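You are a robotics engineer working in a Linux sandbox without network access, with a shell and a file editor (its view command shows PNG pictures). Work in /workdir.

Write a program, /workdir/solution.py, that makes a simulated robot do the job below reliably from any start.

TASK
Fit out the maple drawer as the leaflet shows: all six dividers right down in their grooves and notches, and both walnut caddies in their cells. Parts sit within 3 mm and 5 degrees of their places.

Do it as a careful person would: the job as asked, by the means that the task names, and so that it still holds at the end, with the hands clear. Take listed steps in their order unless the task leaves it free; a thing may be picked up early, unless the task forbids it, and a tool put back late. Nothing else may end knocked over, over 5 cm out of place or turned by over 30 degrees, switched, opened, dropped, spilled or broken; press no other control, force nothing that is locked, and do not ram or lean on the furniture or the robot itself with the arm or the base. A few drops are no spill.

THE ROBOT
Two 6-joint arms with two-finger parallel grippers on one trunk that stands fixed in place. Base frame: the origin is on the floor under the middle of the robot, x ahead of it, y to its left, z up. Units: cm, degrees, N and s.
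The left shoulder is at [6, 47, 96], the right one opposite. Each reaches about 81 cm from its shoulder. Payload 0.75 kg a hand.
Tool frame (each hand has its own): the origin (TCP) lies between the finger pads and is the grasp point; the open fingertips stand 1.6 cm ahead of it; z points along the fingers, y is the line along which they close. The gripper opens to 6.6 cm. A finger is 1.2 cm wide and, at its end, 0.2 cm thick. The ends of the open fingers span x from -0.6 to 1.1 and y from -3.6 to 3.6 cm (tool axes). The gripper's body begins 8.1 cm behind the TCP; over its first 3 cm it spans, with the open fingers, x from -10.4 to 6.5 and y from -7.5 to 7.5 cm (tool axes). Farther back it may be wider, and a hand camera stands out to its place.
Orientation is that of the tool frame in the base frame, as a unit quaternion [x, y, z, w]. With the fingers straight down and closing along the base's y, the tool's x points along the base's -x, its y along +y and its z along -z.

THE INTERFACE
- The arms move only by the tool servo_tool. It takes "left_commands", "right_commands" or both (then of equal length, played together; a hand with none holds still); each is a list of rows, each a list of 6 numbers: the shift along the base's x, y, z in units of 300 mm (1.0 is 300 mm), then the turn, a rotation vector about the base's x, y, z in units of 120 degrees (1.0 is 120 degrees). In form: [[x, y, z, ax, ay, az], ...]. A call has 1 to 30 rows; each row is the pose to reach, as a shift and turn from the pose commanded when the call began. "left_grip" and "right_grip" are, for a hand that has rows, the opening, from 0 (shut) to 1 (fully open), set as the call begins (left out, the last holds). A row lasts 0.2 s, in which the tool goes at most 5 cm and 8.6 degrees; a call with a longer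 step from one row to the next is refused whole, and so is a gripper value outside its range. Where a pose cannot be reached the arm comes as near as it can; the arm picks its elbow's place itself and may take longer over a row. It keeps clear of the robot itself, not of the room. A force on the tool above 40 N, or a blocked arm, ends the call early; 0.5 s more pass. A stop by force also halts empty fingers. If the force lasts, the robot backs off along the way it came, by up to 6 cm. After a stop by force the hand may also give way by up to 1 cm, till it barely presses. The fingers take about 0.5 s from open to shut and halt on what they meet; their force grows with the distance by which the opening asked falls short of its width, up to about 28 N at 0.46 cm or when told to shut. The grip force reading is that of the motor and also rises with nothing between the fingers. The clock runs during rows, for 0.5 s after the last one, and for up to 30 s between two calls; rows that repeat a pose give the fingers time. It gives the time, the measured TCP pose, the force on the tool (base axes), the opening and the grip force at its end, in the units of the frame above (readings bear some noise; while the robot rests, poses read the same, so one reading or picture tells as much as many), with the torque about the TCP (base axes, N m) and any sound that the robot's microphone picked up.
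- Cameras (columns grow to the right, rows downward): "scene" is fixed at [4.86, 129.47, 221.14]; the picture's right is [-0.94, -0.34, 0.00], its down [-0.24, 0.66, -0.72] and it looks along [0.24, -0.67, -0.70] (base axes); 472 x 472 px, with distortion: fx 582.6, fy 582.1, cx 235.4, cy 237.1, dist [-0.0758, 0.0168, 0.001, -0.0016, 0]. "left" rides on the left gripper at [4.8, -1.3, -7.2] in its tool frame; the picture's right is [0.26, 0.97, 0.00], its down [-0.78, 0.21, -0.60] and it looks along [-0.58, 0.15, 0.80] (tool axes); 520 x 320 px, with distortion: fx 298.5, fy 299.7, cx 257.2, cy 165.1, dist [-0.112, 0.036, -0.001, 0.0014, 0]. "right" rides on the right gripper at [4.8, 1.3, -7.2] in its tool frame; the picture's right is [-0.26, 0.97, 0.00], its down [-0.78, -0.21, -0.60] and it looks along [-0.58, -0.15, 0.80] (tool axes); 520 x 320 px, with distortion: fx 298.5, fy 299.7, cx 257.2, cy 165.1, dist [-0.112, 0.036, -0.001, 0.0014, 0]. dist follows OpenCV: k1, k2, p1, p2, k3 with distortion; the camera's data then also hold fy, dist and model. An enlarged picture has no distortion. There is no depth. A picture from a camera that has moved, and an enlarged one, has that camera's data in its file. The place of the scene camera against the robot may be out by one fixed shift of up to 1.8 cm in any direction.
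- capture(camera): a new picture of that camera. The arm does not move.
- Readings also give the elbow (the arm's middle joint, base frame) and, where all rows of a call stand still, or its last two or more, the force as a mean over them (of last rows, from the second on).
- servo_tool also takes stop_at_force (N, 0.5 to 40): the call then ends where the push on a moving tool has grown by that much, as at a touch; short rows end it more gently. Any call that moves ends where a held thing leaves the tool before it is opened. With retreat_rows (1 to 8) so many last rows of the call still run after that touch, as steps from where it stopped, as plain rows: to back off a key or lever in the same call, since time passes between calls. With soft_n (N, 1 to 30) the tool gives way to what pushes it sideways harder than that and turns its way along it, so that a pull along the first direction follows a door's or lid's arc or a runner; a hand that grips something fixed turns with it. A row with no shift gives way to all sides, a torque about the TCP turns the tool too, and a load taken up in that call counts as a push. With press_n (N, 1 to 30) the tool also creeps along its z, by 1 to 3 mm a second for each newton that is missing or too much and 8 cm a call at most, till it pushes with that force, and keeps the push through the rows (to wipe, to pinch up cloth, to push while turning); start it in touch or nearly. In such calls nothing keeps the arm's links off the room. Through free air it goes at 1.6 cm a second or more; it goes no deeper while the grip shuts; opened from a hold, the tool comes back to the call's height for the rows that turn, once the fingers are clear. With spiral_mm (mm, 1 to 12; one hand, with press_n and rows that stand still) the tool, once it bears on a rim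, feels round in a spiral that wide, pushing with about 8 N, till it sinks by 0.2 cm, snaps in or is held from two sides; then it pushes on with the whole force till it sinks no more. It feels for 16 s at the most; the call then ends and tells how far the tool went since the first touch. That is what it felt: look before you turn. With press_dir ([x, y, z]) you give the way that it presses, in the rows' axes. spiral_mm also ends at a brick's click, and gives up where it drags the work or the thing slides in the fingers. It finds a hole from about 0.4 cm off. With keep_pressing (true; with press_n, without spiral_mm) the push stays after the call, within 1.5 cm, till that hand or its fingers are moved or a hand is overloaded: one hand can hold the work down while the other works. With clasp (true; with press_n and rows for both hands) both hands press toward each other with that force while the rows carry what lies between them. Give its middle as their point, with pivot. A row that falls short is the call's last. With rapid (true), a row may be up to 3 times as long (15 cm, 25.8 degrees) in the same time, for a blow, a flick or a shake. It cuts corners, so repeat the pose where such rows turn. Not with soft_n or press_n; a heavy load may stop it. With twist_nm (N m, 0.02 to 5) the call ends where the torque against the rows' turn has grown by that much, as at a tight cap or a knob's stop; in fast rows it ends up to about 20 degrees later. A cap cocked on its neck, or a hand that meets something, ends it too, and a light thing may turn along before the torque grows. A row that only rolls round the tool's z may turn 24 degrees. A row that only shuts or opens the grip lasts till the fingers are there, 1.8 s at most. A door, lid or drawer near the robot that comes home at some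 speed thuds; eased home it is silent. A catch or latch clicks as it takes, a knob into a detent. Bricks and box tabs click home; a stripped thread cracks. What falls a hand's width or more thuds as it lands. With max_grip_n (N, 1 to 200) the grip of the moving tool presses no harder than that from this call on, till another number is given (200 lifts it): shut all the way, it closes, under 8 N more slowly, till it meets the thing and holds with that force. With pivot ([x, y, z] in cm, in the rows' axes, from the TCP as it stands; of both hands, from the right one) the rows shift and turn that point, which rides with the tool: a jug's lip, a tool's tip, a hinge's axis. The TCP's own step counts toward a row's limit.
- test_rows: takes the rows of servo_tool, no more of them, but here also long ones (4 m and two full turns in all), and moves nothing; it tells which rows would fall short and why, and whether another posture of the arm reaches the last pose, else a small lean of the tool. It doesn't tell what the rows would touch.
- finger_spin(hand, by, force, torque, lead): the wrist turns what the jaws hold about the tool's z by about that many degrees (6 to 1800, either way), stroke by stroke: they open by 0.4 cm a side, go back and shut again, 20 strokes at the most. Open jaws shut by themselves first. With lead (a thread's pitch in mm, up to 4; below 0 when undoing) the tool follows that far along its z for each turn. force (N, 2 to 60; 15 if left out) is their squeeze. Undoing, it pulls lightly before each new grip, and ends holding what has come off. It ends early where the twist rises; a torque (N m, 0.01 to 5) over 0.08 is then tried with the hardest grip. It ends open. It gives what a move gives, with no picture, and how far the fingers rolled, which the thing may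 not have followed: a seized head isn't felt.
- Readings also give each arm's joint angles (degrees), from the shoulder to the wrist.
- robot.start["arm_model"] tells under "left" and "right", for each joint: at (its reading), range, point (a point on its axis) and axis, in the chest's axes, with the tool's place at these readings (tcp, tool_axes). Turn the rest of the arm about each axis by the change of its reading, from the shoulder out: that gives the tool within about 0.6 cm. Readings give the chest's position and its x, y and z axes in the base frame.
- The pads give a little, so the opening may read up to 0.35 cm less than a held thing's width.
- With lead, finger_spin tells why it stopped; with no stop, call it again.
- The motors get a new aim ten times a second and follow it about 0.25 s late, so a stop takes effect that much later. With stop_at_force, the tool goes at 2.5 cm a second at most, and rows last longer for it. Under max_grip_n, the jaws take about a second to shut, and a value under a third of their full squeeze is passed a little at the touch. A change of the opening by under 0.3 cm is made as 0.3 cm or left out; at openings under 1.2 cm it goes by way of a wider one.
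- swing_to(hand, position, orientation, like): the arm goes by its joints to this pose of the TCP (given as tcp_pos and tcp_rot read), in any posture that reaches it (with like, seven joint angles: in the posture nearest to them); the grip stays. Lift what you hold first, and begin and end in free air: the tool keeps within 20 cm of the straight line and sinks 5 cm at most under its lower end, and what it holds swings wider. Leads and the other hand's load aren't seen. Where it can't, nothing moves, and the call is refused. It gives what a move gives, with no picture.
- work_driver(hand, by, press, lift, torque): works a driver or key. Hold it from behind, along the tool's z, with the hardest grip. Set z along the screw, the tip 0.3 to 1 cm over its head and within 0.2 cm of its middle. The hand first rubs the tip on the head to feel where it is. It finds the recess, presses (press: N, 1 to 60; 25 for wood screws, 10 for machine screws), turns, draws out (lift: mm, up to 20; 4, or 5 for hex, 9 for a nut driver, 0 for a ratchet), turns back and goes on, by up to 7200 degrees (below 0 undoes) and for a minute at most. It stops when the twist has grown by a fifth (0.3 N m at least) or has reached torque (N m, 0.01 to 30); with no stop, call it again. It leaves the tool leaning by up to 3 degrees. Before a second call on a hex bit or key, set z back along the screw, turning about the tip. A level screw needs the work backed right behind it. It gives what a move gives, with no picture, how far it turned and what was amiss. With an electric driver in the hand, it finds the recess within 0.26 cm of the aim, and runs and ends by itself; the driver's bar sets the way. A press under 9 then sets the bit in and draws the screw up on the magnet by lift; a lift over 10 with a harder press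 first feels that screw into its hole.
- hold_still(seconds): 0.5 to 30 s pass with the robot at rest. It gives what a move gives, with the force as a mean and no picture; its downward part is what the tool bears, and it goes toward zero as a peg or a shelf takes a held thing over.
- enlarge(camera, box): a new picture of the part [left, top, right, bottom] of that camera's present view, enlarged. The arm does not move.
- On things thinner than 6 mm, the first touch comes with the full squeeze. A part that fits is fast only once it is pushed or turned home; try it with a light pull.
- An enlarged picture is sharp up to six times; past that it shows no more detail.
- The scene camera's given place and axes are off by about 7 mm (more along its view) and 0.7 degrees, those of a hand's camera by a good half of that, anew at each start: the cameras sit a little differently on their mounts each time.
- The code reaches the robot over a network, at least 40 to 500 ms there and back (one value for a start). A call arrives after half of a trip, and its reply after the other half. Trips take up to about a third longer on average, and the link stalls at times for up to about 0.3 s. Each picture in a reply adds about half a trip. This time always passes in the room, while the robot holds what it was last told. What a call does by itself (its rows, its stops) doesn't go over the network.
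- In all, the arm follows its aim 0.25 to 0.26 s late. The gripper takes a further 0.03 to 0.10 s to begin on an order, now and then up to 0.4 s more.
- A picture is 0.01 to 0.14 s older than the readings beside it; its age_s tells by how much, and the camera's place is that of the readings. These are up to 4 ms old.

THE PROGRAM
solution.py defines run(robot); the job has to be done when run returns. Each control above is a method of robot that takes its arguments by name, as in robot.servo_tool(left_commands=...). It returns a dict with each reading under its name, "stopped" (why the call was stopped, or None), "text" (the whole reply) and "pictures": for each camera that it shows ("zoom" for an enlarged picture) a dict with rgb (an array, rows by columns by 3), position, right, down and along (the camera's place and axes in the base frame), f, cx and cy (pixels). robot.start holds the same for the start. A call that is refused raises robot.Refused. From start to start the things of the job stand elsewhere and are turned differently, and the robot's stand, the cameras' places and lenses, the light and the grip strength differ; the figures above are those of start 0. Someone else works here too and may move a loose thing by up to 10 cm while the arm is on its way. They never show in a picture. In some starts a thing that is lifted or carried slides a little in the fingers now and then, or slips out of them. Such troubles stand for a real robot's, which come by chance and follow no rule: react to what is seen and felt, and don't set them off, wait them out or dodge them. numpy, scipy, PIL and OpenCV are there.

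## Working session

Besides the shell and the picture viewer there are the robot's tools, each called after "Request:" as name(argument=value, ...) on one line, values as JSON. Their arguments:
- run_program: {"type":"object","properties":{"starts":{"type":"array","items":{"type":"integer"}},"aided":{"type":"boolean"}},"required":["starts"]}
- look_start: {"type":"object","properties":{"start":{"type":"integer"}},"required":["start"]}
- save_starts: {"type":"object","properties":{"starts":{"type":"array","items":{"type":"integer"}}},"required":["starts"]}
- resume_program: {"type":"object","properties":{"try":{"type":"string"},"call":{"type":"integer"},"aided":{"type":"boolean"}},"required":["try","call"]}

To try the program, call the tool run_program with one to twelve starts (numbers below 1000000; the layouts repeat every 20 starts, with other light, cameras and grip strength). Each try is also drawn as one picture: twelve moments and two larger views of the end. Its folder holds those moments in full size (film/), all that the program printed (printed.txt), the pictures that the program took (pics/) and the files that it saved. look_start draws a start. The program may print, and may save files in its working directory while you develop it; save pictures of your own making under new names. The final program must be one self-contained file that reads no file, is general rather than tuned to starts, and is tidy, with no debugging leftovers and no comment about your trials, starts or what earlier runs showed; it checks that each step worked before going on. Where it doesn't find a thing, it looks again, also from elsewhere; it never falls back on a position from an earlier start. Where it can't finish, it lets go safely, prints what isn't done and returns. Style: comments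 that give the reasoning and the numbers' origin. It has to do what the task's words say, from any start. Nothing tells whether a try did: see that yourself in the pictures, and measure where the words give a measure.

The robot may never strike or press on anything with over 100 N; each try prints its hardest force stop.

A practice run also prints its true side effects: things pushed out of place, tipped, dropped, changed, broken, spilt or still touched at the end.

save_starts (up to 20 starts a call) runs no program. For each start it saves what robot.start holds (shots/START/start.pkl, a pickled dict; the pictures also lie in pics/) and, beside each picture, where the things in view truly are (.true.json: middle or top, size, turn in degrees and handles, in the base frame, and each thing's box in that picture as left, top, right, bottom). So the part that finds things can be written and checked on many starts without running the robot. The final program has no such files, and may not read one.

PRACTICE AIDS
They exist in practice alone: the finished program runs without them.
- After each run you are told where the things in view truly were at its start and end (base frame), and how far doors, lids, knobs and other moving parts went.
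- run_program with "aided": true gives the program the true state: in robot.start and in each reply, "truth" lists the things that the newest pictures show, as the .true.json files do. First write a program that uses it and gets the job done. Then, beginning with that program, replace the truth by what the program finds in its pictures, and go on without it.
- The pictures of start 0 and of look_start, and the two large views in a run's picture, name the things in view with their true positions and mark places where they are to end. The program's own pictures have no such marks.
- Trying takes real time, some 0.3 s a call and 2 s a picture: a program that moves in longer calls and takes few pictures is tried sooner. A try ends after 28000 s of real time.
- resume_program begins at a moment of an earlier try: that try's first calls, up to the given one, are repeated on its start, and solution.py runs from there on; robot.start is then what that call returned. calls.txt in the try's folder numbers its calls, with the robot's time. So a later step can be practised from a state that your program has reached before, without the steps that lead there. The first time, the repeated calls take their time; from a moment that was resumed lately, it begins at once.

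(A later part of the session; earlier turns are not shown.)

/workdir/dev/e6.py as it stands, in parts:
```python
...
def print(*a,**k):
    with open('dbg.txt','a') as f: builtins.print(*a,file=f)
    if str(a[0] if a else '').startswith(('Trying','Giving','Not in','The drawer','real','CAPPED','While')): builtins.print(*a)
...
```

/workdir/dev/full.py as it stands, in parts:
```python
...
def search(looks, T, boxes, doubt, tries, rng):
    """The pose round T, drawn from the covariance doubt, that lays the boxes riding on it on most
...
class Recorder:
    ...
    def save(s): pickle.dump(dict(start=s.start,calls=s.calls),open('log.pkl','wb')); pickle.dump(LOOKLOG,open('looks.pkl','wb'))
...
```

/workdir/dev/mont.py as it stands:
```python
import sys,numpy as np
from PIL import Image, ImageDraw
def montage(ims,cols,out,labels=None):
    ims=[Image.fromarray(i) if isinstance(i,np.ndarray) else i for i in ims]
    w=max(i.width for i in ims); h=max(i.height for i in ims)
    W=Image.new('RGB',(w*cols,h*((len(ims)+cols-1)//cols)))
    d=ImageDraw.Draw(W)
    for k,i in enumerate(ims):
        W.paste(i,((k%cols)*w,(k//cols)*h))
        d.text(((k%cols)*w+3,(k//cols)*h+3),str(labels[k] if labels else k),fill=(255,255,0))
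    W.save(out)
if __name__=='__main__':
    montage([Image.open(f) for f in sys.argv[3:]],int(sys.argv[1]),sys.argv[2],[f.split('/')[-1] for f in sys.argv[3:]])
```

```bash
cd /workdir; python3 - <<'E'
import glob,re,os
for d in sorted(glob.glob('runs/0*')):
    f=d+'/dbg.txt' if os.path.exists(d+'/dbg.txt') else d+'/printed.txt'
    if not os.path.exists(f): continue
    L=[l for l in open(f) if not l.startswith(('  look','   colour'))]
    for i,l in enumerate(L):
        if 'held thing left' in l and not any('practising' in x for x in L[max(0,i-2):i]):
            prev=[x for x in L[:i] if ' cost ' in x]; t=[x for x in L[i:i+12] if x.startswith('   truth')]
            nxt=[x for x in L[i:] if ' cost ' in x]
            print(d[5:],prev[-1].split(' cost')[0] if prev else '?',re.search(r'row \d+',l)[0],'| after',L[i-1][:10].strip(),'|',t[0][9:].split('rec')[0] if t else '', '|',nxt[0].split('cost')[1][:6] if nxt else '')
E
```

```text
013_start32 caddy row 5 | after opening |  |  2.7 r
013_start32 caddy row 8 | after opening |  |  4.3 l
014_start31 cross divider row 5 | after opening |  |  0.0 r
016_start44 cross divider row 6 | after opening | [36.4, -24.0, 77.7] 0.0 0 [75.2, 80.2]  |  0.8 r
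018_start19 caddy row 6 | after opening | [25.0, 43.1, 78.0] -99.0 0 [75.2, 80.8]  |  2.4 l
018_start21 cross divider row 10 | after opening | [41.2, -29.4, 77.7] 0.0 0 [75.2, 80.2]  |  0.0 r
018_start25 cross divider row 7 | after opening | [38.9, -21.0, 76.4] 0.0 82 [75.8, 77.1]  |  6.3 r
018_start25 short divider row 9 | after opening | [34.7, -19.9, 77.7] -3.0 0 [75.2, 80.2]  |  4.3 r
019_start11 short divider row 6 | after opening | [38.7, -30.5, 75.5] 1.0 90 [75.2, 75.8]  |  4.3 r
019_start11 short divider row 9 | after opening | [39.8, -30.0, 76.1] 2.0 90 [75.2, 77.1]  |  2.8 r
019_start24 caddy row 5 | after opening | [38.7, 34.2, 78.0] -42.0 0 [75.2, 80.8]  |  0.0 l
019_start24 caddy row 7 | after opening | [45.3, 22.0, 79.2] -55.0 0 [76.4, 82.0]  |  0.0 l
019_start30 caddy row 7 | after opening | [44.7, 26.7, 79.2] -131.0 0 [76.4, 82.0]  |  6.2 l
019_start47 caddy row 10 | after rendezv | [24.6, 46.1, 77.9] 55.0 15 [73.9, 81.9]  |  1.9 l
019_start57 short divider row 11 | after opening | [41.3, -25.5, 77.7] 0.0 0 [75.2, 80.2]  |  1.0 r
020_start46 four-notch divider row 7 | after opening | [36.5, 36.0, 77.7] 0.0 0 [75.2, 80.2]  |  0.0 l
020_start46 cross divider row 5 | after opening | [36.6, -9.0, 77.7] 0.0 0 [75.2, 80.2]  |  5.5 l
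020_start56 four-notch divider row 10 | after opening | [41.2, 26.1, 77.7] 0.0 0 [75.2, 80.2]  |  0.0 l
020_start56 caddy row 7 | after opening | [41.7, 37.5, 78.0] -86.0 0 [75.2, 80.8]  |  0.0 l
020_start77 caddy row 9 | after opening | [51.2, 52.2, 78.0] -113.0 0 [75.2, 80.8]  |  2.3 l
```

```bash
cd /workdir; python3 dev/mont.py 3 /tmp/m1.jpg runs/020_start42/v09{4,6}.jpg runs/020_start46/v199.jpg runs/020_start52/v02{1,3}.jpg runs/020_start58/v027.jpg runs/020_start67/v24{1,3}.jpg runs/020_start46/v200.jpg; python3 -c "
from PIL import Image; i=Image.open('/tmp/m1.jpg'); i.resize((i.width*6//10,i.height*6//10)).save('/tmp/m1.jpg')"
```

```text
(no output)
```

View /tmp/m1.jpg

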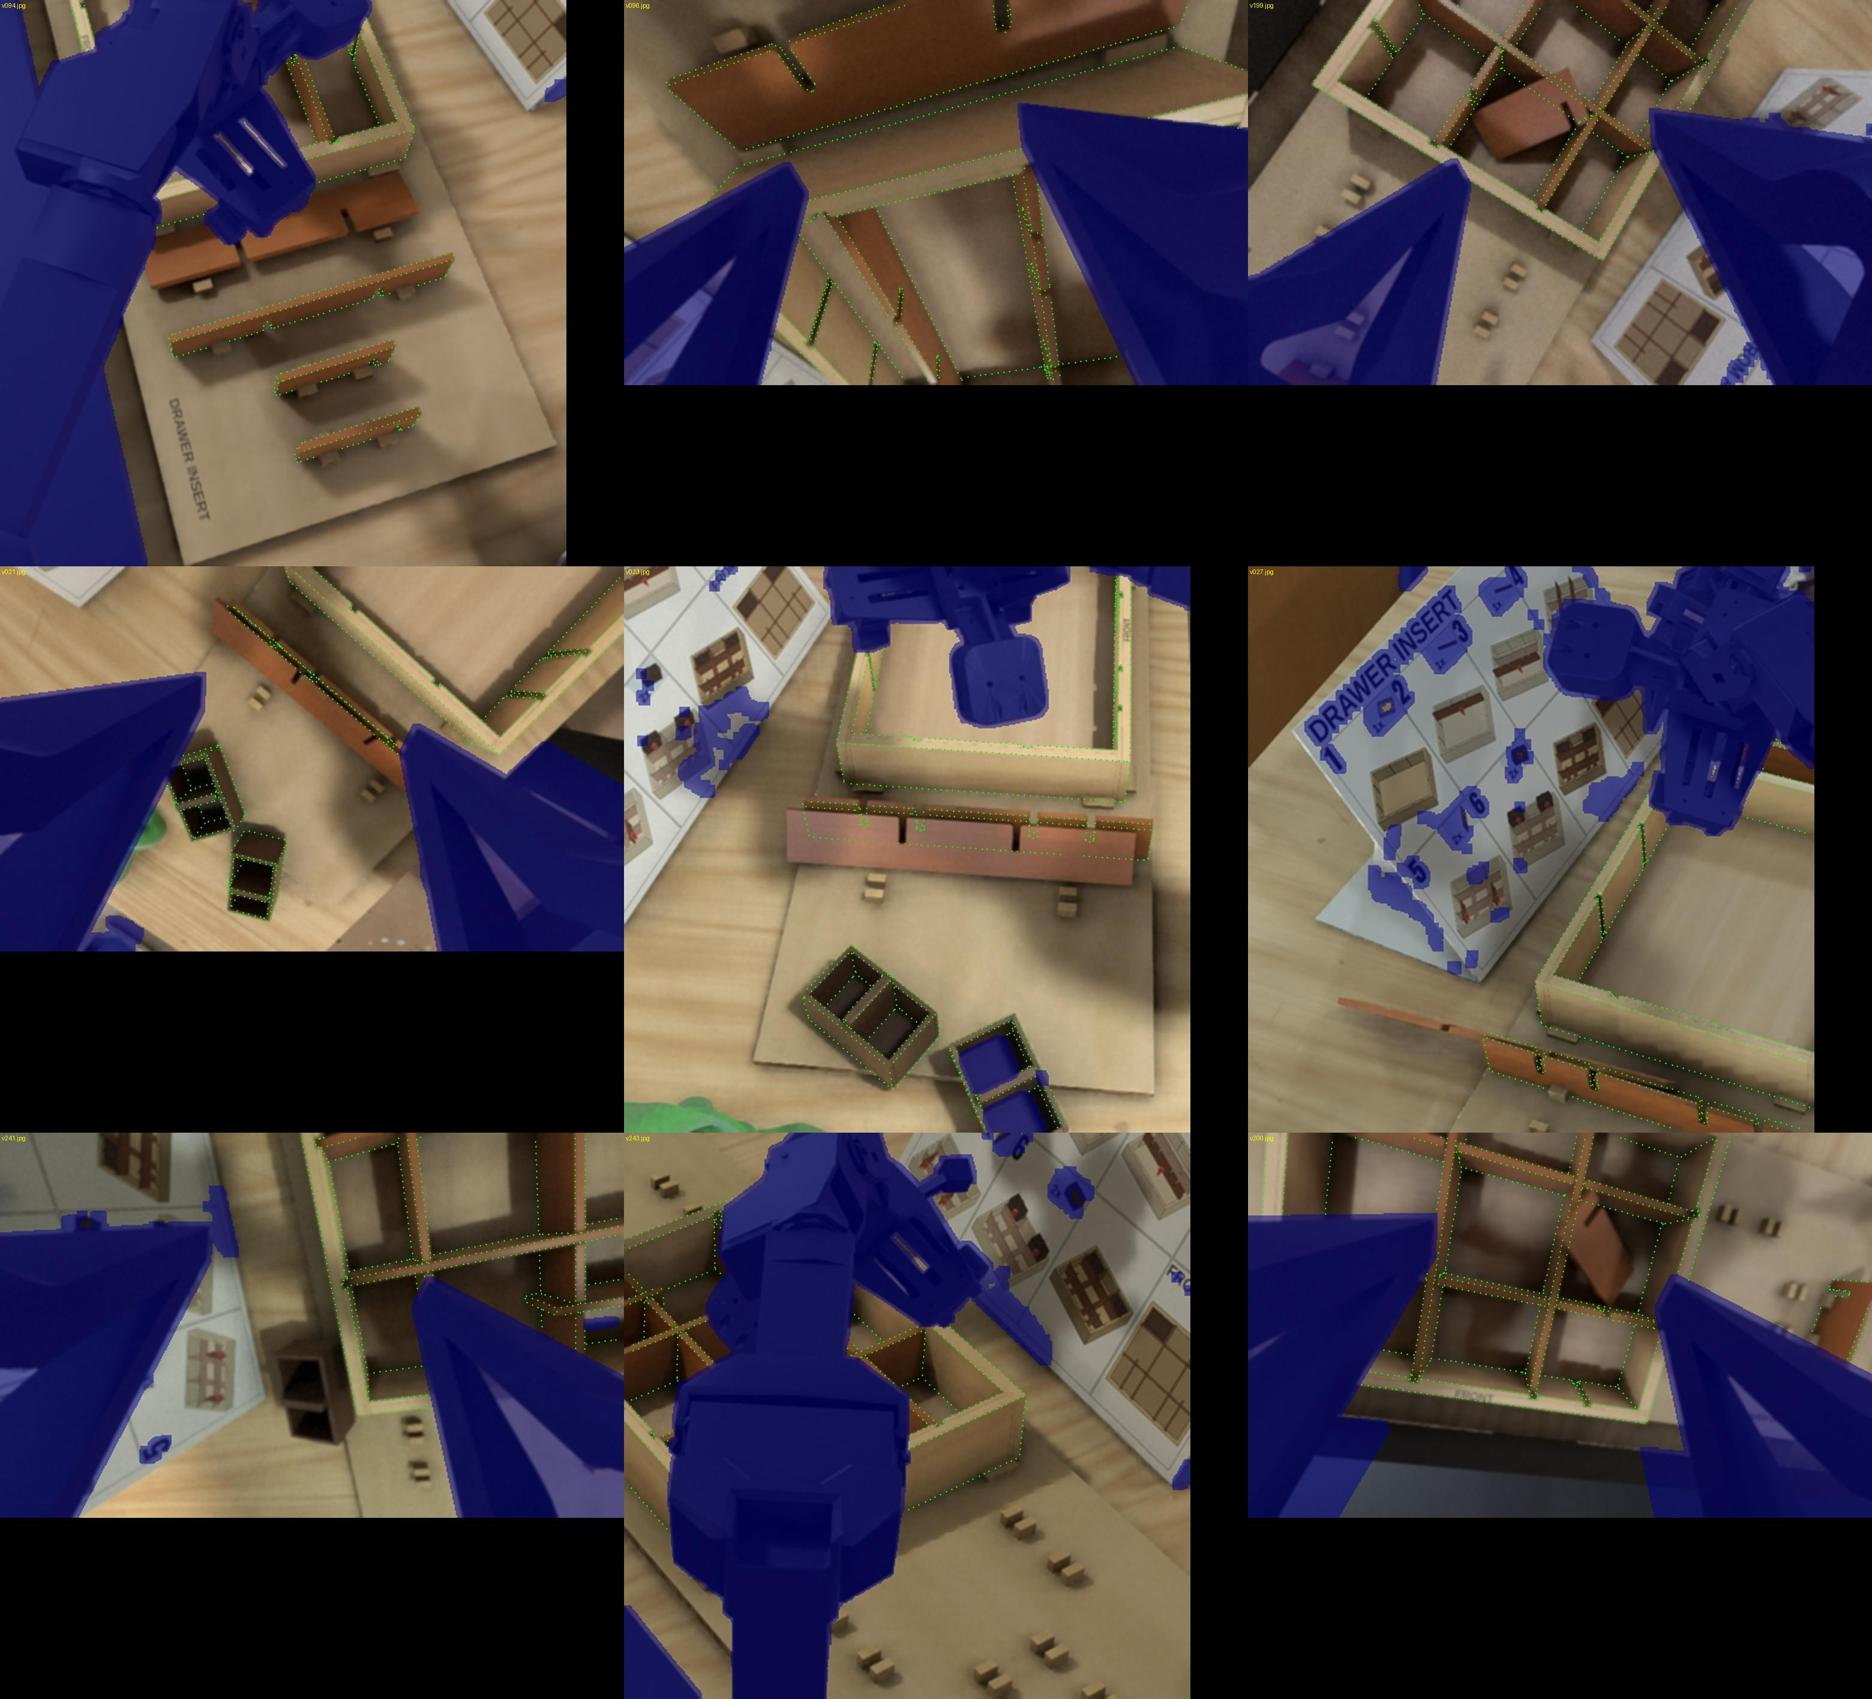

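```bash
cd /workdir; wc -l src/*.py; cat dev/build.sh; cat dev/ed.py; cat src/p0_head.py src/p1_model.py
```

```text
  106 src/p0_head.py
  123 src/p1_model.py
   94 src/p2_filter.py
  232 src/p3_vision.py
  281 src/p4_arm.py
  263 src/p5_room.py
  139 src/p6_setup.py
  227 src/p7_plan.py
  323 src/p8_fit.py
  133 src/p9_job.py
 1921 total
#!/bin/bash
# usage: build.sh [dev tail files...]; with none, the clean program
cd /workdir; cat src/p*.py > dev/core.py; cat src/p*.py dev/rec.py > dev/full.py
if [ $# = 0 ]; then cat src/p*.py | grep -v '# dbg$' > solution.py; else cat src/p*.py $(for f in "$@"; do echo dev/$f; done) > solution.py; fi
python3 -m py_compile solution.py && rm -rf __pycache__
def sub(f,a,b):
    f='/workdir/src/'+f; s=open(f).read(); assert s.count(a)==1,(f,a,s.count(a)); open(f,'w').write(s.replace(a,b))
def between(f,a,b,new):
    f='/workdir/src/'+f; s=open(f).read(); i=s.index(a); j=s.index(b,i) if b else len(s); open(f,'w').write(s[:i]+new+s[j:])
"""Fit out the maple drawer: six dividers and two caddies, as the leaflet shows.

The arms' readings are off by several degrees, while a groove takes a divider only
within about 2 mm. So the kit itself serves as a calibration target: one Kalman filter
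holds the errors of both arms and all cameras and the pose of every part, and each
picture corrects it by the edges of a model of the kit. One hand carries a part while
the other hand's camera watches it go in.

Units are cm and radians. A pose is a 4 x 4 matrix; a small step of a pose is a
6-vector (shift, rotation vector) in that pose's own axes.
"""
import collections
import functools
import itertools

import cv2
import numpy as np
from scipy.spatial.transform import Rotation

DEG = np.pi / 180
X, Y, Z = 0, 1, 2


class Trouble(Exception):
    """A step could not be done; the text says why."""


class Astray(Trouble):
    """A part is not where it was believed to be."""


# ---------------------------------------------------------------- poses

def rot(axis, angle):
    c, s = np.cos(angle), np.sin(angle)
    i, j = (axis + 1) % 3, (axis + 2) % 3
    R = np.eye(3)
    R[i, i] = R[j, j] = c
    R[j, i], R[i, j] = s, -s
    return R


def pose(R=None, p=(0, 0, 0)):
    T = np.eye(4)
    T[:3, 3] = p
    if R is not None:
        T[:3, :3] = R
    return T


def inv(T):
    return pose(T[:3, :3].T, -T[:3, :3].T @ T[:3, 3])


def apply(T, points):
    return np.asarray(points) @ T[:3, :3].T + T[:3, 3]


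def moved(T, balls):
    """Balls are rows [x, y, z, radius]."""
    return np.c_[apply(T, balls[:, :3]), balls[:, 3]]


def raised(T, height):
    return pose(p=(0, 0, height)) @ T


def step(d):
    """The pose that a step leads to."""
    return pose(cv2.Rodrigues(np.array(d[3:], float))[0], d[:3])


def unstep(T):
    return np.r_[T[:3, 3], Rotation.from_matrix(T[:3, :3]).as_rotvec()]


def gap(A, B):
    """Shift and turn from B to A, in the axes in which both are given."""
    return unstep(pose(A[:3, :3] @ B[:3, :3].T, A[:3, 3] - B[:3, 3]))


def skew(p):
    return np.cross(np.eye(3), p)


def adjoint(T):
    """Carries a step in the axes of T over to the axes in which T is given."""
    A = np.zeros((6, 6))
    A[:3, :3] = A[3:, 3:] = T[:3, :3]
    A[:3, 3:] = skew(T[:3, 3]) @ T[:3, :3]
    return A


def spread(shift, degrees):
    """Standard deviations of a step, from one number or three for each half."""
    return np.r_[np.broadcast_to(shift, 3), np.broadcast_to(degrees, 3) * DEG]


def norm(v):
    return np.linalg.norm(v, axis=-1)


def unit(v):
    return v / (norm(v)[..., None] + 1e-12)


# ---------------------------------------------------------------- the kit
# Kit axes: origin under the drawer's middle, x to its back, y to its left. A part's
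# origin is under its middle, with x along its length. Sizes are measured on the parts.

TABLE, BOARD = 74.0, 1.2                # the table's height, the board's thickness
RIM, FLOOR, WALL = 6.4, 0.6, 1.2        # the drawer's rim and floor above the board; its walls
HALF_X, HALF_Y = 13.5, 16.5             # the drawer's outside
SLOT, GROOVE, NOTCH = 0.72, 0.4, 2.6    # width of grooves and notches; their depths
THICK, TALL = 0.6, 5.0                  # a divider's section
BACK_RAIL, FRONT_RAIL = 6.1, -4.1       # x of the grooves in the side walls
INNER, OUTER = 5.1, 10.2                # y of the cross and of the short dividers
SHORT_AT = -7.6                         # x of a short divider's middle
CELL = (9.35, 10.35)                    # middle of the back left cell


class Shape:
    """Boxes [x0, x1, y0, y1, z0, z1] with others cut out of them, and the edges of that."""

    def __init__(self, wood, solid, cut=()):
        self.wood = wood
        every = np.array(list(solid) + list(cut), float).reshape(-1, 3, 2)
        grid = [np.unique(every[:, a].round(4)) for a in range(3)]
        cells = np.meshgrid(*[(g[1:] + g[:-1]) / 2 for g in grid], indexing='ij')
        full = np.zeros(cells[0].shape, bool)
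        for k, box in enumerate(every):
            inside = [(c > lo) & (c < hi) for c, (lo, hi) in zip(cells, box)]
            full[np.all(inside, 0)] = k < len(solid)
        self.boxes = np.array([[[g[i] for g, i in zip(grid, corner)] for corner in box]
                               for box in self._merge(full)])
        self.low, self.high = self.boxes[:, 0].min(0), self.boxes[:, 1].max(0)
        self.corners = np.array(list(itertools.product(*zip(self.low, self.high))))
        self.hulls = [self.corners]     # boxes in which to look for its colour
        self.middle, self.half = every[0].mean(1), np.ptp(every[0], axis=1) / 2     # of its main box
        self.flips = self.about_middle([np.eye(3)] + [rot(axis, np.pi) for axis in (X, Y, Z)])     # alike in outline
        # Points 1.2 mm apart along the edges, short of the corners, which are eased.
        points, along, edge = [], [], []
        for k, (a, b) in enumerate(self._creases(full, grid)):
            n = max(1, int((norm(b - a) - 0.4) / 0.12))
            points.append((a + b) / 2 + np.outer(np.arange(n) - (n - 1) / 2, unit(b - a)) * 0.12)
            along += [unit(b - a)] * n
            edge += [k] * n
        self.points, self.along, self.edge = np.concatenate(points), np.array(along), np.array(edge)

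    def about_middle(self, turns):
        return [pose(R, self.middle - R @ self.middle) for R in turns]

    @staticmethod
    def _merge(full):
        """Few large boxes of cells that cover the full ones."""
        left = full.copy()
        while left.any():
            low = np.argwhere(left)[0]
            high = low + 1
            for a in (Z, Y, X):
                grow = np.eye(3, dtype=int)[a]
                while high[a] < full.shape[a] and full[tuple(map(slice, low, high + grow))].all():
                    high = high + grow
            left[tuple(map(slice, low, high))] = False
            yield low, high

    @staticmethod
    def _creases(full, grid):
        """An edge runs where one or three of the four cells round a grid line are full."""
        for a in range(3):
            b, c = (a + 1) % 3, (a + 2) % 3
            F = np.pad(full.transpose(a, b, c), 1).astype(int)
            code = F[:, :-1, :-1] + 2 * F[:, 1:, :-1] + 4 * F[:, :-1, 1:] + 8 * F[:, 1:, 1:]
            code[~np.isin(code, (1, 2, 4, 8, 7, 11, 13, 14))] = 0
            for j, k in np.argwhere(code.any(0)):
                breaks = np.flatnonzero(np.diff(code[:, j, k]))
                for first, last in zip(breaks, breaks[1:]):
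                    if code[last, j, k]:
                        ends = np.zeros((2, 3))
                        ends[:, a], ends[:, b], ends[:, c] = grid[a][[first, last]], grid[b][j], grid[c][k]
                        yield ends


def drawer_shape():
    x, y, h = HALF_X - WALL, HALF_Y - WALL, SLOT / 2
    cut = [[-x, x, -y, y]]
    cut += [[at - h, at + h, -y - GROOVE, y + GROOVE] for at in (BACK_RAIL, FRONT_RAIL)]
    cut += [[-x - GROOVE, x + GROOVE, at - h, at + h] for at in (-INNER, INNER)]
    cut += [[-x - GROOVE, 0, at - h, at + h] for at in (-OUTER, OUTER)]
    return Shape('maple', [[-HALF_X, HALF_X, -HALF_Y, HALF_Y, 0, RIM]], [c + [FLOOR, RIM] for c in cut])


def divider_shape(length, notches, open_upward):
    across, heights = [-THICK / 2, THICK / 2], [TALL - NOTCH, TALL] if open_upward else [0, NOTCH]
    return Shape('cherry', [[-length / 2, length / 2] + across + [0, TALL]],
                 [[at - SLOT / 2, at + SLOT / 2] + across + heights for at in notches])


def caddy_shape():
    """Its x runs along the raised partition, by which it is held like a divider."""
    shape = Shape('walnut', [[-2.8, 2.8, -4.65, 4.65, 0, 4.6], [-2.4, 2.4, -0.4, 0.4, 0, 5.6]],
                  [[-2.4, 2.4, -4.25, -0.4, 0.4, 4.6], [-2.4, 2.4, 0.4, 4.25, 0.4, 4.6]])
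    # The open top counts twice, as the sides are easily taken for shadows.
    shape.hulls = [shape.corners.clip((-9, -9, bottom), (9, 9, 4.6)) for bottom in (0, 4.5)]
    shape.flips = shape.about_middle([rot(Y, k * np.pi / 2) for k in range(4)])
    return shape


# The dividers stand along x in racks on the board: kind, y of the rack, x of its blocks.
RACKS = [('two-notch divider', 28.0, 8.5), ('four-notch divider', 22.5, 8.5),
         ('cross divider', -22.5, 8.5), ('cross divider', -28.0, 8.5),
         ('short divider', -33.5, 2.5), ('short divider', -39.0, 2.5)]


def board_shape():
    blocks = [[sx * x - 0.8, sx * x + 0.8] + sorted([y + sy * 0.35, y + sy * 1.15]) + [0, 1.2]
              for _, y, x in RACKS for sx in (-1, 1) for sy in (-1, 1)]
    return Shape('board', [[-16, 16, -44, 44, -BOARD, 0]] + blocks)


SHAPES = {'board': board_shape(),
          'drawer': drawer_shape(),
          'two-notch divider': divider_shape(31.3, (-INNER, INNER), True),
          'four-notch divider': divider_shape(31.3, (-OUTER, -INNER, INNER, OUTER), True),
          'cross divider': divider_shape(25.3, (FRONT_RAIL, BACK_RAIL), False),
          'short divider': divider_shape(10.1, (FRONT_RAIL - SHORT_AT,), False),
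          'caddy': caddy_shape()}
```

```bash
cd /workdir; cat src/p5_room.py src/p6_setup.py
```

```text
# ---------------------------------------------------------------- the workplace

# Space kept free for things that are not modelled, as boxes (pose, low, high). On the
# board: the table, cloths up to 13 cm high beside it, and the leaflet, which leans back
# behind it. On the robot's base: its own deck.
KEEP_OUT = [(pose(), (-25, -99, -9), (60, 99, -BOARD)),
            (pose(), (-25, -99, 0), (60, -47, 13)), (pose(), (-25, 51, 0), (60, 99, 8)),
            (pose(rot(Y, 31 * DEG), (17, 0, -BOARD)), (0, -32, 0), (30, 32, 36))]
DECK = (pose(), (-40, -99, 0), (17, 99, 89))

# Until it is found, the kit is somewhere on the table between the arms.
ANYWHERE = pose(p=(43, 0, TABLE + BOARD)), spread((10, 12, 0.3), (0.1, 0.1, 5))

# A right fit finds about 0.75 of a body's edge points in a picture, and a wrong one 0.2.
FOUND = 0.5


def box_distance(balls, boxes):
    """The least distance from any ball to any box (pose, low, high)."""
    poses, low, high = boxes
    local = balls[:, :3] @ poses[:, :3, :3] - poses[:, None, :3, 3] @ poses[:, :3, :3]
    outside = np.maximum(low[:, None] - local, local - high[:, None])
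    return (norm(np.maximum(outside, 0)) + np.minimum(outside.max(2), 0) - balls[:, 3]).min()


def ball_distance(some, others):
    return (norm(some[:, None, :3] - others[:, :3]) - some[:, 3:] - others[:, 3]).min()


def part_balls(shape, T, spacing=2.4):
    axes = [np.linspace(a + 0.3, b - 0.3, int((b - a - 0.6) / spacing + 1.9)) for a, b in zip(shape.low, shape.high)]
    points = apply(T, list(itertools.product(*axes)))
    return np.c_[points, np.full(len(points), 0.3)]


class Workplace:
    """The robot and the kit as they are believed to be: looking at them, and moving among them."""

    def __init__(self, robot):
        self.robot, self.belief, self.rng = robot, Belief(), np.random.default_rng(0)
        belief = self.belief
        self.arms = []
        self.arms += [Arm(robot, name, belief, self.arms) for name in ('left', 'right')]
        for arm in self.arms:
            arm.stay()
        self.scene = Frame(belief, None, camera_pose(robot.start['pictures']['scene']), spread(1.3, 0.7))
        self.board = Body(belief, 'board', None, *ANYWHERE)
        # Cleats and racks leave the drawer and the dividers a little play.
        self.drawer = Body(belief, 'drawer', self.board, pose(), spread((0.08, 0.08, 0.01), (0.03, 0.03, 0.2)))
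        self.dividers = [Body(belief, name, self.board, pose(p=(0, y, 0)), spread((0.15, 0.04, 0.01), (1, 0.03, 0.2)))
                         for name, y, _ in RACKS]
        self.caddies = [Body(belief, 'caddy', self.board, pose(p=(0, 40, 0)), np.zeros(6)) for _ in range(2)]
        self.parts = self.dividers + self.caddies
        self.known = [self.board, self.drawer] + self.dividers      # the caddies join when found
        self.misses = collections.Counter()     # added costs of grasps that have failed

    def other(self, arm):
        return self.arms[arm is self.arms[0]]

    # Keeping clear.

    def boxes(self, without=(), slab=True):
        """Boxes to keep clear of. While a part is missing, a slab stands for wherever it may be."""
        boxes = [(T, *box) for body in self.known if body not in without
                 for T in [body.pose()] for box in body.shape.boxes]
        boxes += [DECK] + [(self.board.pose() @ T, low, high) for T, low, high in KEEP_OUT]
        if slab and any(part not in self.known for part in self.parts):
            boxes.append((self.board.pose(), (-25, -99, 0), (60, 99, 11)))
        return [np.array(column, float) for column in zip(*boxes)]

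    def balls(self, arm, q=None):
        """Balls that fill an arm and what it holds."""
        if not arm.held:
            return arm.balls(q)
        T = arm.tool_at(arm.q if q is None else q) @ arm.held.local
        return np.r_[arm.balls(q), part_balls(arm.held.shape, T)]

    def clearance_of(self, arm):
        """A function that tells how far the arm, at given angles, is from everything else."""
        boxes, other = self.boxes(without=[arm.held]), self.balls(self.other(arm))

        def clearance(q):
            balls = self.balls(arm, q)
            return min(box_distance(balls, boxes), ball_distance(balls, other) - SHUN)
        return clearance

    def margin(self, arm):
        """Clearance wanted on the way: 2 cm for lag and cut corners, and the arm's doubt."""
        return 2 + min(np.sqrt(np.trace(arm.tool.doubt_against(self.drawer)[:3, :3])), 5)

    def route(self, arm, goal):
        """Angles to go through, or None. Ends that lie closer than the margin lower it."""
        clearance = self.clearance_of(arm)
        need = min(self.margin(arm), clearance(arm.q) - 0.4, clearance(goal) - 0.4)
        if clearance(goal) < -1:
            return None

        def free(route):
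            return all(clearance(q) >= need for a, b in zip([arm.q] + route, route)
                       for q in self.rng.permutation(np.linspace(a, b, int(norm(b - a) / (4 * DEG)) + 3)))

        def routes():
            yield [goal]
            for height in (4, 8, 14):
                up, over = (arm.angles_for(raised(arm.tool_at(q), height)) for q in (arm.q, goal))
                yield from ([up, goal], [over, goal], [up, over, goal])
            for wide in np.linspace(5, 30, 60) * DEG:
                via = (arm.q + goal) / 2 + wide * self.rng.normal(size=6) * [1, 0.6, 0.6, 0.5, 0.5, 1.5]
                yield [arm.angles_for(arm.tool_at(via)), goal]
            yield [self.home(arm), goal]
        return next((r for r in routes() if all(q is not None for q in r) and free(r)), None)

    @staticmethod
    def home(arm, inward=0):
        """High in front of its own shoulder, out of the other arm's way; the camera looks
        ahead, or is turned inward."""
        return arm.angles_for(pose(rot(Z, -np.sign(arm.shoulder[Y]) * inward) @ DOWN, arm.shoulder + (26, 0, 12)))

    def go(self, arm, goal):
        """Take an arm to these angles, sending the other one home if it is idle and in the way."""
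        for _ in range(3 if goal is not None else 0):
            route, other = self.route(arm, goal), self.other(arm)
            if not other.held and (route is None or ball_distance(self.balls(arm, goal), self.balls(other)) < 4):
                away = self.route(other, self.home(other))
                if away:
                    other.travel(away)
                route = self.route(arm, goal)
            if route and arm.travel(route):
                return
            arm.check_grip()
        raise Trouble(f'the {arm.name} arm found no free way')

    # Looking.

    def view(self, arm=None, picture=None):
        """The view of an arm's camera, or else the scene camera's; with a picture, or as planned."""
        lens = picture or self.robot.start['pictures'][arm.name if arm else 'scene']
        view = View(arm.hand if arm else self.scene, arm.mount if arm else pose(),
                    lens['f'], (lens['cx'], lens['cy']), lens['rgb'].shape[1::-1])
        others = np.concatenate([a.balls() for a in self.arms if a is not arm])
        if arm:
            roots = [FINGER[1] + 2.1 * (FINGER[0] - FINGER[1]), FINGER[2] + 2.1 * (FINGER[3] - FINGER[2])]
            finger = np.r_[FINGER[1:3], roots] + [0, (arm.opening - OPEN) / 2, 0]
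            for side in (-1, 1):
                view.hidden |= view.outline(apply(arm.tool.pose(), finger * [1, side, 1]))
        if picture:     # near where the robot should be, its grey tells just where it is
            view.develop(picture['rgb'])
            view.hidden |= view.grey & (grown(view.hidden, 30) | view.discs(others, 3) | (arm is None))
        else:
            view.hidden |= view.discs(others)
        view.hidden = grown(view.hidden, 3)
        return view

    def photograph(self, arm=None, points=None):
        """A new picture, enlarged to show these points and a little more."""
        name = arm.name if arm else 'scene'
        whole, lens = self.view(arm), self.robot.start['pictures'][name]
        low, high = np.zeros(2), whole.size
        if points is not None:
            ideal = (whole.project(points)[0] - whole.centre) / whole.f
            r2 = np.minimum((ideal ** 2).sum(1, keepdims=True), 1.2)
            pixel = ideal * (1 + lens['dist'][0] * r2 + lens['dist'][1] * r2 ** 2) * whole.f + whole.centre
            half = np.maximum(np.ptp(pixel, axis=0) / 2 + 8, whole.size / 10)     # at most five times
            middle = np.clip((pixel.min(0) + pixel.max(0)) / 2, 20, whole.size - 20)
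            low, high = np.maximum(middle - half, 0), np.minimum(middle + half, whole.size)
        picture = self.robot.enlarge(camera=name, box=[int(a) for a in (*low, *high)])['pictures']['zoom']
        if arm:
            arm.read_camera(picture)
        return self.view(arm, picture)

    def blur(self, view, body):
        """By how many pixels a body may lie off in a view."""
        C, corners = body.doubt_against(view.frame), body.shape.corners
        worst = max(np.trace(A @ C @ A.T) for A in (np.c_[np.eye(3), -skew(p)] for p in corners))
        return np.sqrt(worst) / view.pixel_size(body.pose()[:3, 3])

    def evidence(self, view, group):
        """+1 where a pixel has the group's colour, -0.7 where not; 0 where the robot hides it
        or another thing accounts for the colour: a known part, or one over 13 cm wide."""
        wood = group[0].shape.wood
        evidence = (1.7 * view.colours[wood] - 0.7) * ~view.hidden
        half = int(6.5 / view.pixel_size(group[0].pose()[:3, 3]))
        other = grown(~grown(np.pad(evidence <= 0, 1, constant_values=True), half), half + 3)[1:-1, 1:-1]
        for body in self.known:
            if body.shape.wood == wood and body not in group:
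                other |= grown(view.outline(apply(body.pose(), body.shape.corners)), 2)
        return np.where(other, np.minimum(evidence, 0), evidence)

    def seek(self, view, leader, group, tries=2000):
        """Put the correction on trial that lays a rigid group of parts on its colour."""
        view.refresh()
        boxes = [apply(body.pose_in(leader), hull) for body in group for hull in body.shape.hulls]
        goal = inv(view.frame.pose()) @ search([(view, self.evidence(view, group))], leader.pose(), boxes,
                                               leader.doubt_against(view.frame), tries, self.rng)
        for _ in range(3):
            self.belief.explain(leader.motion_against(view.frame), unstep(inv(leader.pose_in(view.frame)) @ goal))

    def fit(self, view, wanted):
        """Fit the wanted bodies, leaving out those whose edges are not where they should be. Gives
        the fit's merit and information, and a vote on each body: +1 seen, -1 missed, 0 hidden."""
        start = self.belief.x.copy()
        H, (found,), (expected,) = fit_edges(self.belief, [view], self.known, wanted)
        view.found = {b: (f / max(e, 1), int(e)) for b, f, e in zip(wanted, found, expected)}  # dbg
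        votes = np.sign(found - FOUND * expected) * (expected >= 12)
        if votes.min() < 0 < votes.max():
            self.belief.x = start
            H = fit_edges(self.belief, [view], self.known, list(itertools.compress(wanted, votes >= 0)))[0]
        return (found - FOUND * expected).sum(), H, votes

    def examine(self, view, subject=None):
        """Correct the belief by a picture, and give its votes by body. Where edges could be
        mistaken for others, colour finds the way first, and more of them have to fit."""
        wanted, belief, trials = self.known[1:], self.belief, []
        standing = [d for d in self.dividers if d in self.known and d.parent in (self.board, self.drawer)]
        kit_vague = self.blur(view, self.drawer) > 8
        subject_vague = subject is not None and self.blur(view, subject) > 4
        for by_colour in (False, True) if kit_vague or subject_vague else (False,):
            belief.x[:] = 0
            if by_colour and kit_vague and standing:
                self.seek(view, self.board, standing, 5000)
            if by_colour and subject_vague:
                self.seek(view, subject, [subject])
            trials.append((*self.fit(view, wanted), belief.x.copy()))
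            view.founds = getattr(view, 'founds', [])[:len(trials) - 1] + [view.found]  # dbg
        view.found = view.founds[np.argmax([t[0] for t in trials])]  # dbg
        merit, H, votes, belief.x = max(trials, key=lambda trial: trial[0])
        if votes.max() < 1 or merit < (60 if kit_vague else 0):
            belief.x[:], H, votes = 0, 0 * H, np.minimum(votes, 0)
        belief.accept(H)
        view.refresh()
        return collections.Counter(dict(zip(wanted, votes)))

    def try_out(self, part, views):
        """The merit of a part's pose in some views, the pose as fitted, and how many views bear
        it out. The belief stays as it is."""
        _, found, expected = fit_edges(self.belief, views, list(dict.fromkeys(self.known + [part])), [part])
        T, self.belief.x[:] = part.pose(), 0
        return (found - FOUND * expected).sum(), T, ((expected >= 20) & (found > FOUND * expected)).sum()

    def viewpoints(self, arm, target, distances, count):
        """Angles, clear of everything, from which an arm's camera has the target in the upper
        middle of its picture, which the open fingers leave free."""
        clearance, margin = self.clearance_of(arm), self.margin(arm)
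        for _ in range(60 * count):
            heading, roll = self.rng.uniform(-np.pi, np.pi, 2)
            sight = rot(Z, heading) @ rot(Y, self.rng.uniform(115, 178) * DEG) @ rot(Z, roll)
            camera = pose(sight @ rot(X, -17 * DEG), target - sight[:, Z] * self.rng.uniform(*distances))
            q = arm.angles_for(camera @ inv(arm.mount) @ arm.tool.local)
            if q is not None and abs(q[3]) < 80 * DEG and abs(q[5]) < 150 * DEG and clearance(q) > margin + 1:
                yield q
                count -= 1
                if not count:
                    return

    def planned_view(self, arm, q):
        """The view that an arm's camera would have at the angles q."""
        now, arm.links.q = arm.q, q
        view = self.view(arm)
        arm.links.q = now
        return view.pin(self.drawer)



class Survey(Workplace):
    """Finding the kit, and calibrating the arms and cameras on it."""

    def find_kit(self):
        """The pattern of red dividers tells roughly where the kit is, and its edges must bear
        that out. Where the scene camera does not find it, the hands look across the table."""
        for arm in self.arms:
            self.go(arm, self.home(arm))
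        for arm in [None, None, *self.arms] * 2:
            self.board.reset(None, *ANYWHERE)
            if arm:
                self.go(arm, self.home(arm, 60 * DEG))
            self.seek(self.photograph(arm), self.board, self.dividers, 12000)
            self.belief.accept(0 * self.belief.P)
            self.board.reset(None, self.board.local, spread((1.5, 1.5, 0.3), (0.1, 0.1, 1.5)))
            if self.examine(self.photograph(arm, apply(self.board.pose(), self.board.shape.corners))).total() >= 3:
                return
        raise Trouble('the kit is nowhere to be seen')

    def find_fingers(self, arm, views):
        """Locate the fingers against the camera. They are the one thing that is dark in every view."""
        light = np.log(np.max([view.rgb.mean(2) for view in views], 0) + 10)
        t = np.linspace(0.1, 0.9, 12)[:, None, None]
        lines = np.stack([FINGER[:-1], FINGER[1:]], 1)
        lines = np.r_[lines, lines[:, ::-1] * [1, -1, 1]]      # the finger lies to the left of each line
        points, along = lines[:, 0] + t * (lines[:, 1] - lines[:, 0]), unit(lines[:, 1] - lines[:, 0])
        view, shift = views[0], np.zeros(3)
        view.refresh()
        for width in (24, 16, 10, 6, 3, 2, 1, 1):
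            shifts = shift + np.r_[np.zeros((1, 3)), 0.02 * width * self.rng.normal(size=(600, 3))]
            pixel, ahead = (view.project(apply(arm.hand.pose(), p + shifts[:, None, None]))[0]
                            for p in (points, points + 0.01 * along))
            across = unit(ahead - pixel)[..., ::-1] * [-1, 1]
            contrast = 0
            for offset in np.array([-1, -0.5, 0.5, 1]) * width:
                u, v = (pixel + offset * across).reshape(len(shifts), -1, 2).astype(np.float32).transpose(2, 0, 1)
                contrast += np.sign(offset) * cv2.remap(light, u, v, cv2.INTER_LINEAR, borderMode=cv2.BORDER_REPLICATE)
            shift = shifts[np.minimum(contrast, 2).sum(1).argmax()]
        arm.tool.local = pose(p=shift)

    def calibrate(self, arm):
        """Look at the kit from postures that differ much, first from afar."""
        visited, views = [], []
        for _ in range(16):
            first = len(views) < 2
            side = 0 if first else 10 * np.sign(arm.shoulder[Y]) * (len(views) % 2)
            target = apply(self.drawer.pose(), (0, side, 4))
            options = list(self.viewpoints(arm, target, (42, 55) if first else (22, 42), 24))
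            shown = np.array([len(Edges(self.planned_view(arm, q), self.known, self.dividers if first else
                                        [self.drawer], 12).owner) for q in options])
            novelty = [min([norm((q - v) * [1.5, 1.5, 1.5, 1, 1, 0.7]) for v in visited] + [1.5]) for q in options]
            if not options:
                continue
            visited.append(options[np.argmax(shown ** (2 if first else 0.7) * novelty)])
            self.go(arm, visited[-1])
            view = self.photograph(arm)
            if self.examine(view)[self.drawer] > 0:
                views.append(view)
            if len(views) == 7:
                self.find_fingers(arm, views)
                return self.go(arm, self.home(arm))
        raise Trouble(f'the {arm.name} camera does not find the drawer')

    def look_at(self, target, earlier):
        """A steep picture of a place from a free hand, from another side than the earlier views."""
        options = []
        for arm in self.arms:
            for q in () if arm.held else self.viewpoints(arm, target, (28, 42), 12):
                view = self.planned_view(arm, q)
                sight = unit(target - view.T[:3, 3])
                novelty = min([norm(sight - unit(target - v.T[:3, 3])) for v in earlier] + [0.7])
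                blocked = view.discs(self.other(arm).balls()).mean()
                options.append((sight[Z] - novelty + 2 * blocked + 0.05 * norm(q - arm.q), arm, q))
        if not options:
            raise Trouble('no camera gets to look there')
        _, arm, q = min(options, key=lambda option: option[0])
        self.go(arm, q)
        return self.photograph(arm)

    def locate(self, *parts, likely=()):
        """Find parts anew, however they lie; likely poses are tried besides. Looks go in turn to
        where a part was last believed to be, ever wider round that, and to the best guess so far."""
        self.known = [body for body in self.known if body not in parts]
        last, views = {part: part.pose_in(self.drawer) for part in parts}, []
        for attempt in range(9):
            missing = [part for part in parts if part not in self.known]
            if not missing:
                return
            near = {part: apply(self.drawer.pose(), [*last[part][:2, 3] + 1.5 * attempt * self.rng.normal(size=2), 3])
                    if attempt % 2 == 0 else apply(part.pose(), part.shape.middle) for part in missing}
            target = near[missing[0]]
            for source in ('hand', 'hand', 'scene')[attempt > 0:2 + (attempt % 3 == 0)]:
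                view = (self.look_at(target, views) if source == 'hand' else
                        self.photograph(None, target + 24 * np.r_[np.eye(3), -np.eye(3)] * [1, 1, 0.3]))
                self.examine(view)
                views.append(view.pin(self.drawer))
            for part in missing:
                self.recognise(part, near[part], [last[part], *likely], views[-6:])
        if any(part not in self.known for part in parts):
            raise Trouble(f'a {parts[0].name} is nowhere to be seen')

    def guesses(self, part, near, views):
        """Poses that lay a part on its colour in all views: standing on the board, or any way
        up. Colour does not tell which of its sides is which, so each comes in four flips."""
        shape, looks = part.shape, [(view, self.evidence(view, [part])) for view in views]
        hulls, centred = [hull - shape.middle for hull in shape.hulls], pose(p=-shape.middle)
        turn = 1 / np.sqrt(shape.half @ shape.half - shape.half ** 2) / DEG     # degrees that move a corner by 1 cm
        standing = shape.middle[Z], spread((8, 8, 0.3), (1, 1, 50))
        anyhow = 3.5, spread((8, 8, 2), (50, 2 * turn[Y], 50))
        for height, wide in (standing, anyhow, anyhow, anyhow):
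            T = pose(p=(near[X], near[Y], self.board.pose()[Z, 3] + height))
            for sigma, tries in ((wide, 6000), (spread(1.2, 1.2 * turn), 2000)):
                T = search(looks, T, hulls, np.diag(sigma ** 2), tries, self.rng)
            print('   colour %.0f' % search.score, T[:3, 3], Rotation.from_matrix(T[:3, :3]).as_euler('xyz', True))  # dbg
            for flip in shape.flips:
                yield T @ centred @ flip, spread(0.5, 0.6 * turn)

    def recognise(self, part, near, likely, views):
        """Fit each guess by its edges, and take the best that is not stuck in another thing. Its
        notches may be hidden, so a guess loses a little by how far it is turned from the first
        likely pose. The part counts as known again if three views bear it out."""
        K, boxes = self.drawer.pose(), self.boxes(without=[part], slab=False)

        def trial(T, sigma):
            part.reset(self.drawer, inv(K) @ T, np.zeros(6))
            part.loosen(sigma, pose(p=part.shape.middle))
            merit, T, witnesses = self.try_out(part, views)
            sunk = max(-box_distance(part_balls(part.shape, T, 1.0), boxes) - 0.3, 0)
            return merit - 100 * sunk - 3 * norm(gap(T, K @ likely[0])[3:]), witnesses, T, sigma

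        trials = [trial(K @ P, spread(0.1, 0.5)) for P in likely]
        trials += [trial(T, sigma) for T, sigma in self.guesses(part, near, views)]
        trials += [trial(T, sigma) for _, _, T, sigma in sorted(trials, key=lambda t: -t[0])[:5]]
        merit, witnesses, T, _ = max(trials, key=lambda t: t[0])
        print('   edges %.0f' % merit, witnesses, 'of', len(views), apply(T, part.shape.middle), 'xyz', Rotation.from_matrix(T[:3, :3]).as_euler('xyz', True), np.round([t[0] for t in trials]))  # dbg
        part.reset(self.drawer, inv(K) @ T, spread(0.15, 1))
        part.unmoved = norm(gap(T, K @ likely[0]) / spread(0.4, 4)) < 1
        if witnesses >= 3:
            self.known.append(part)
```

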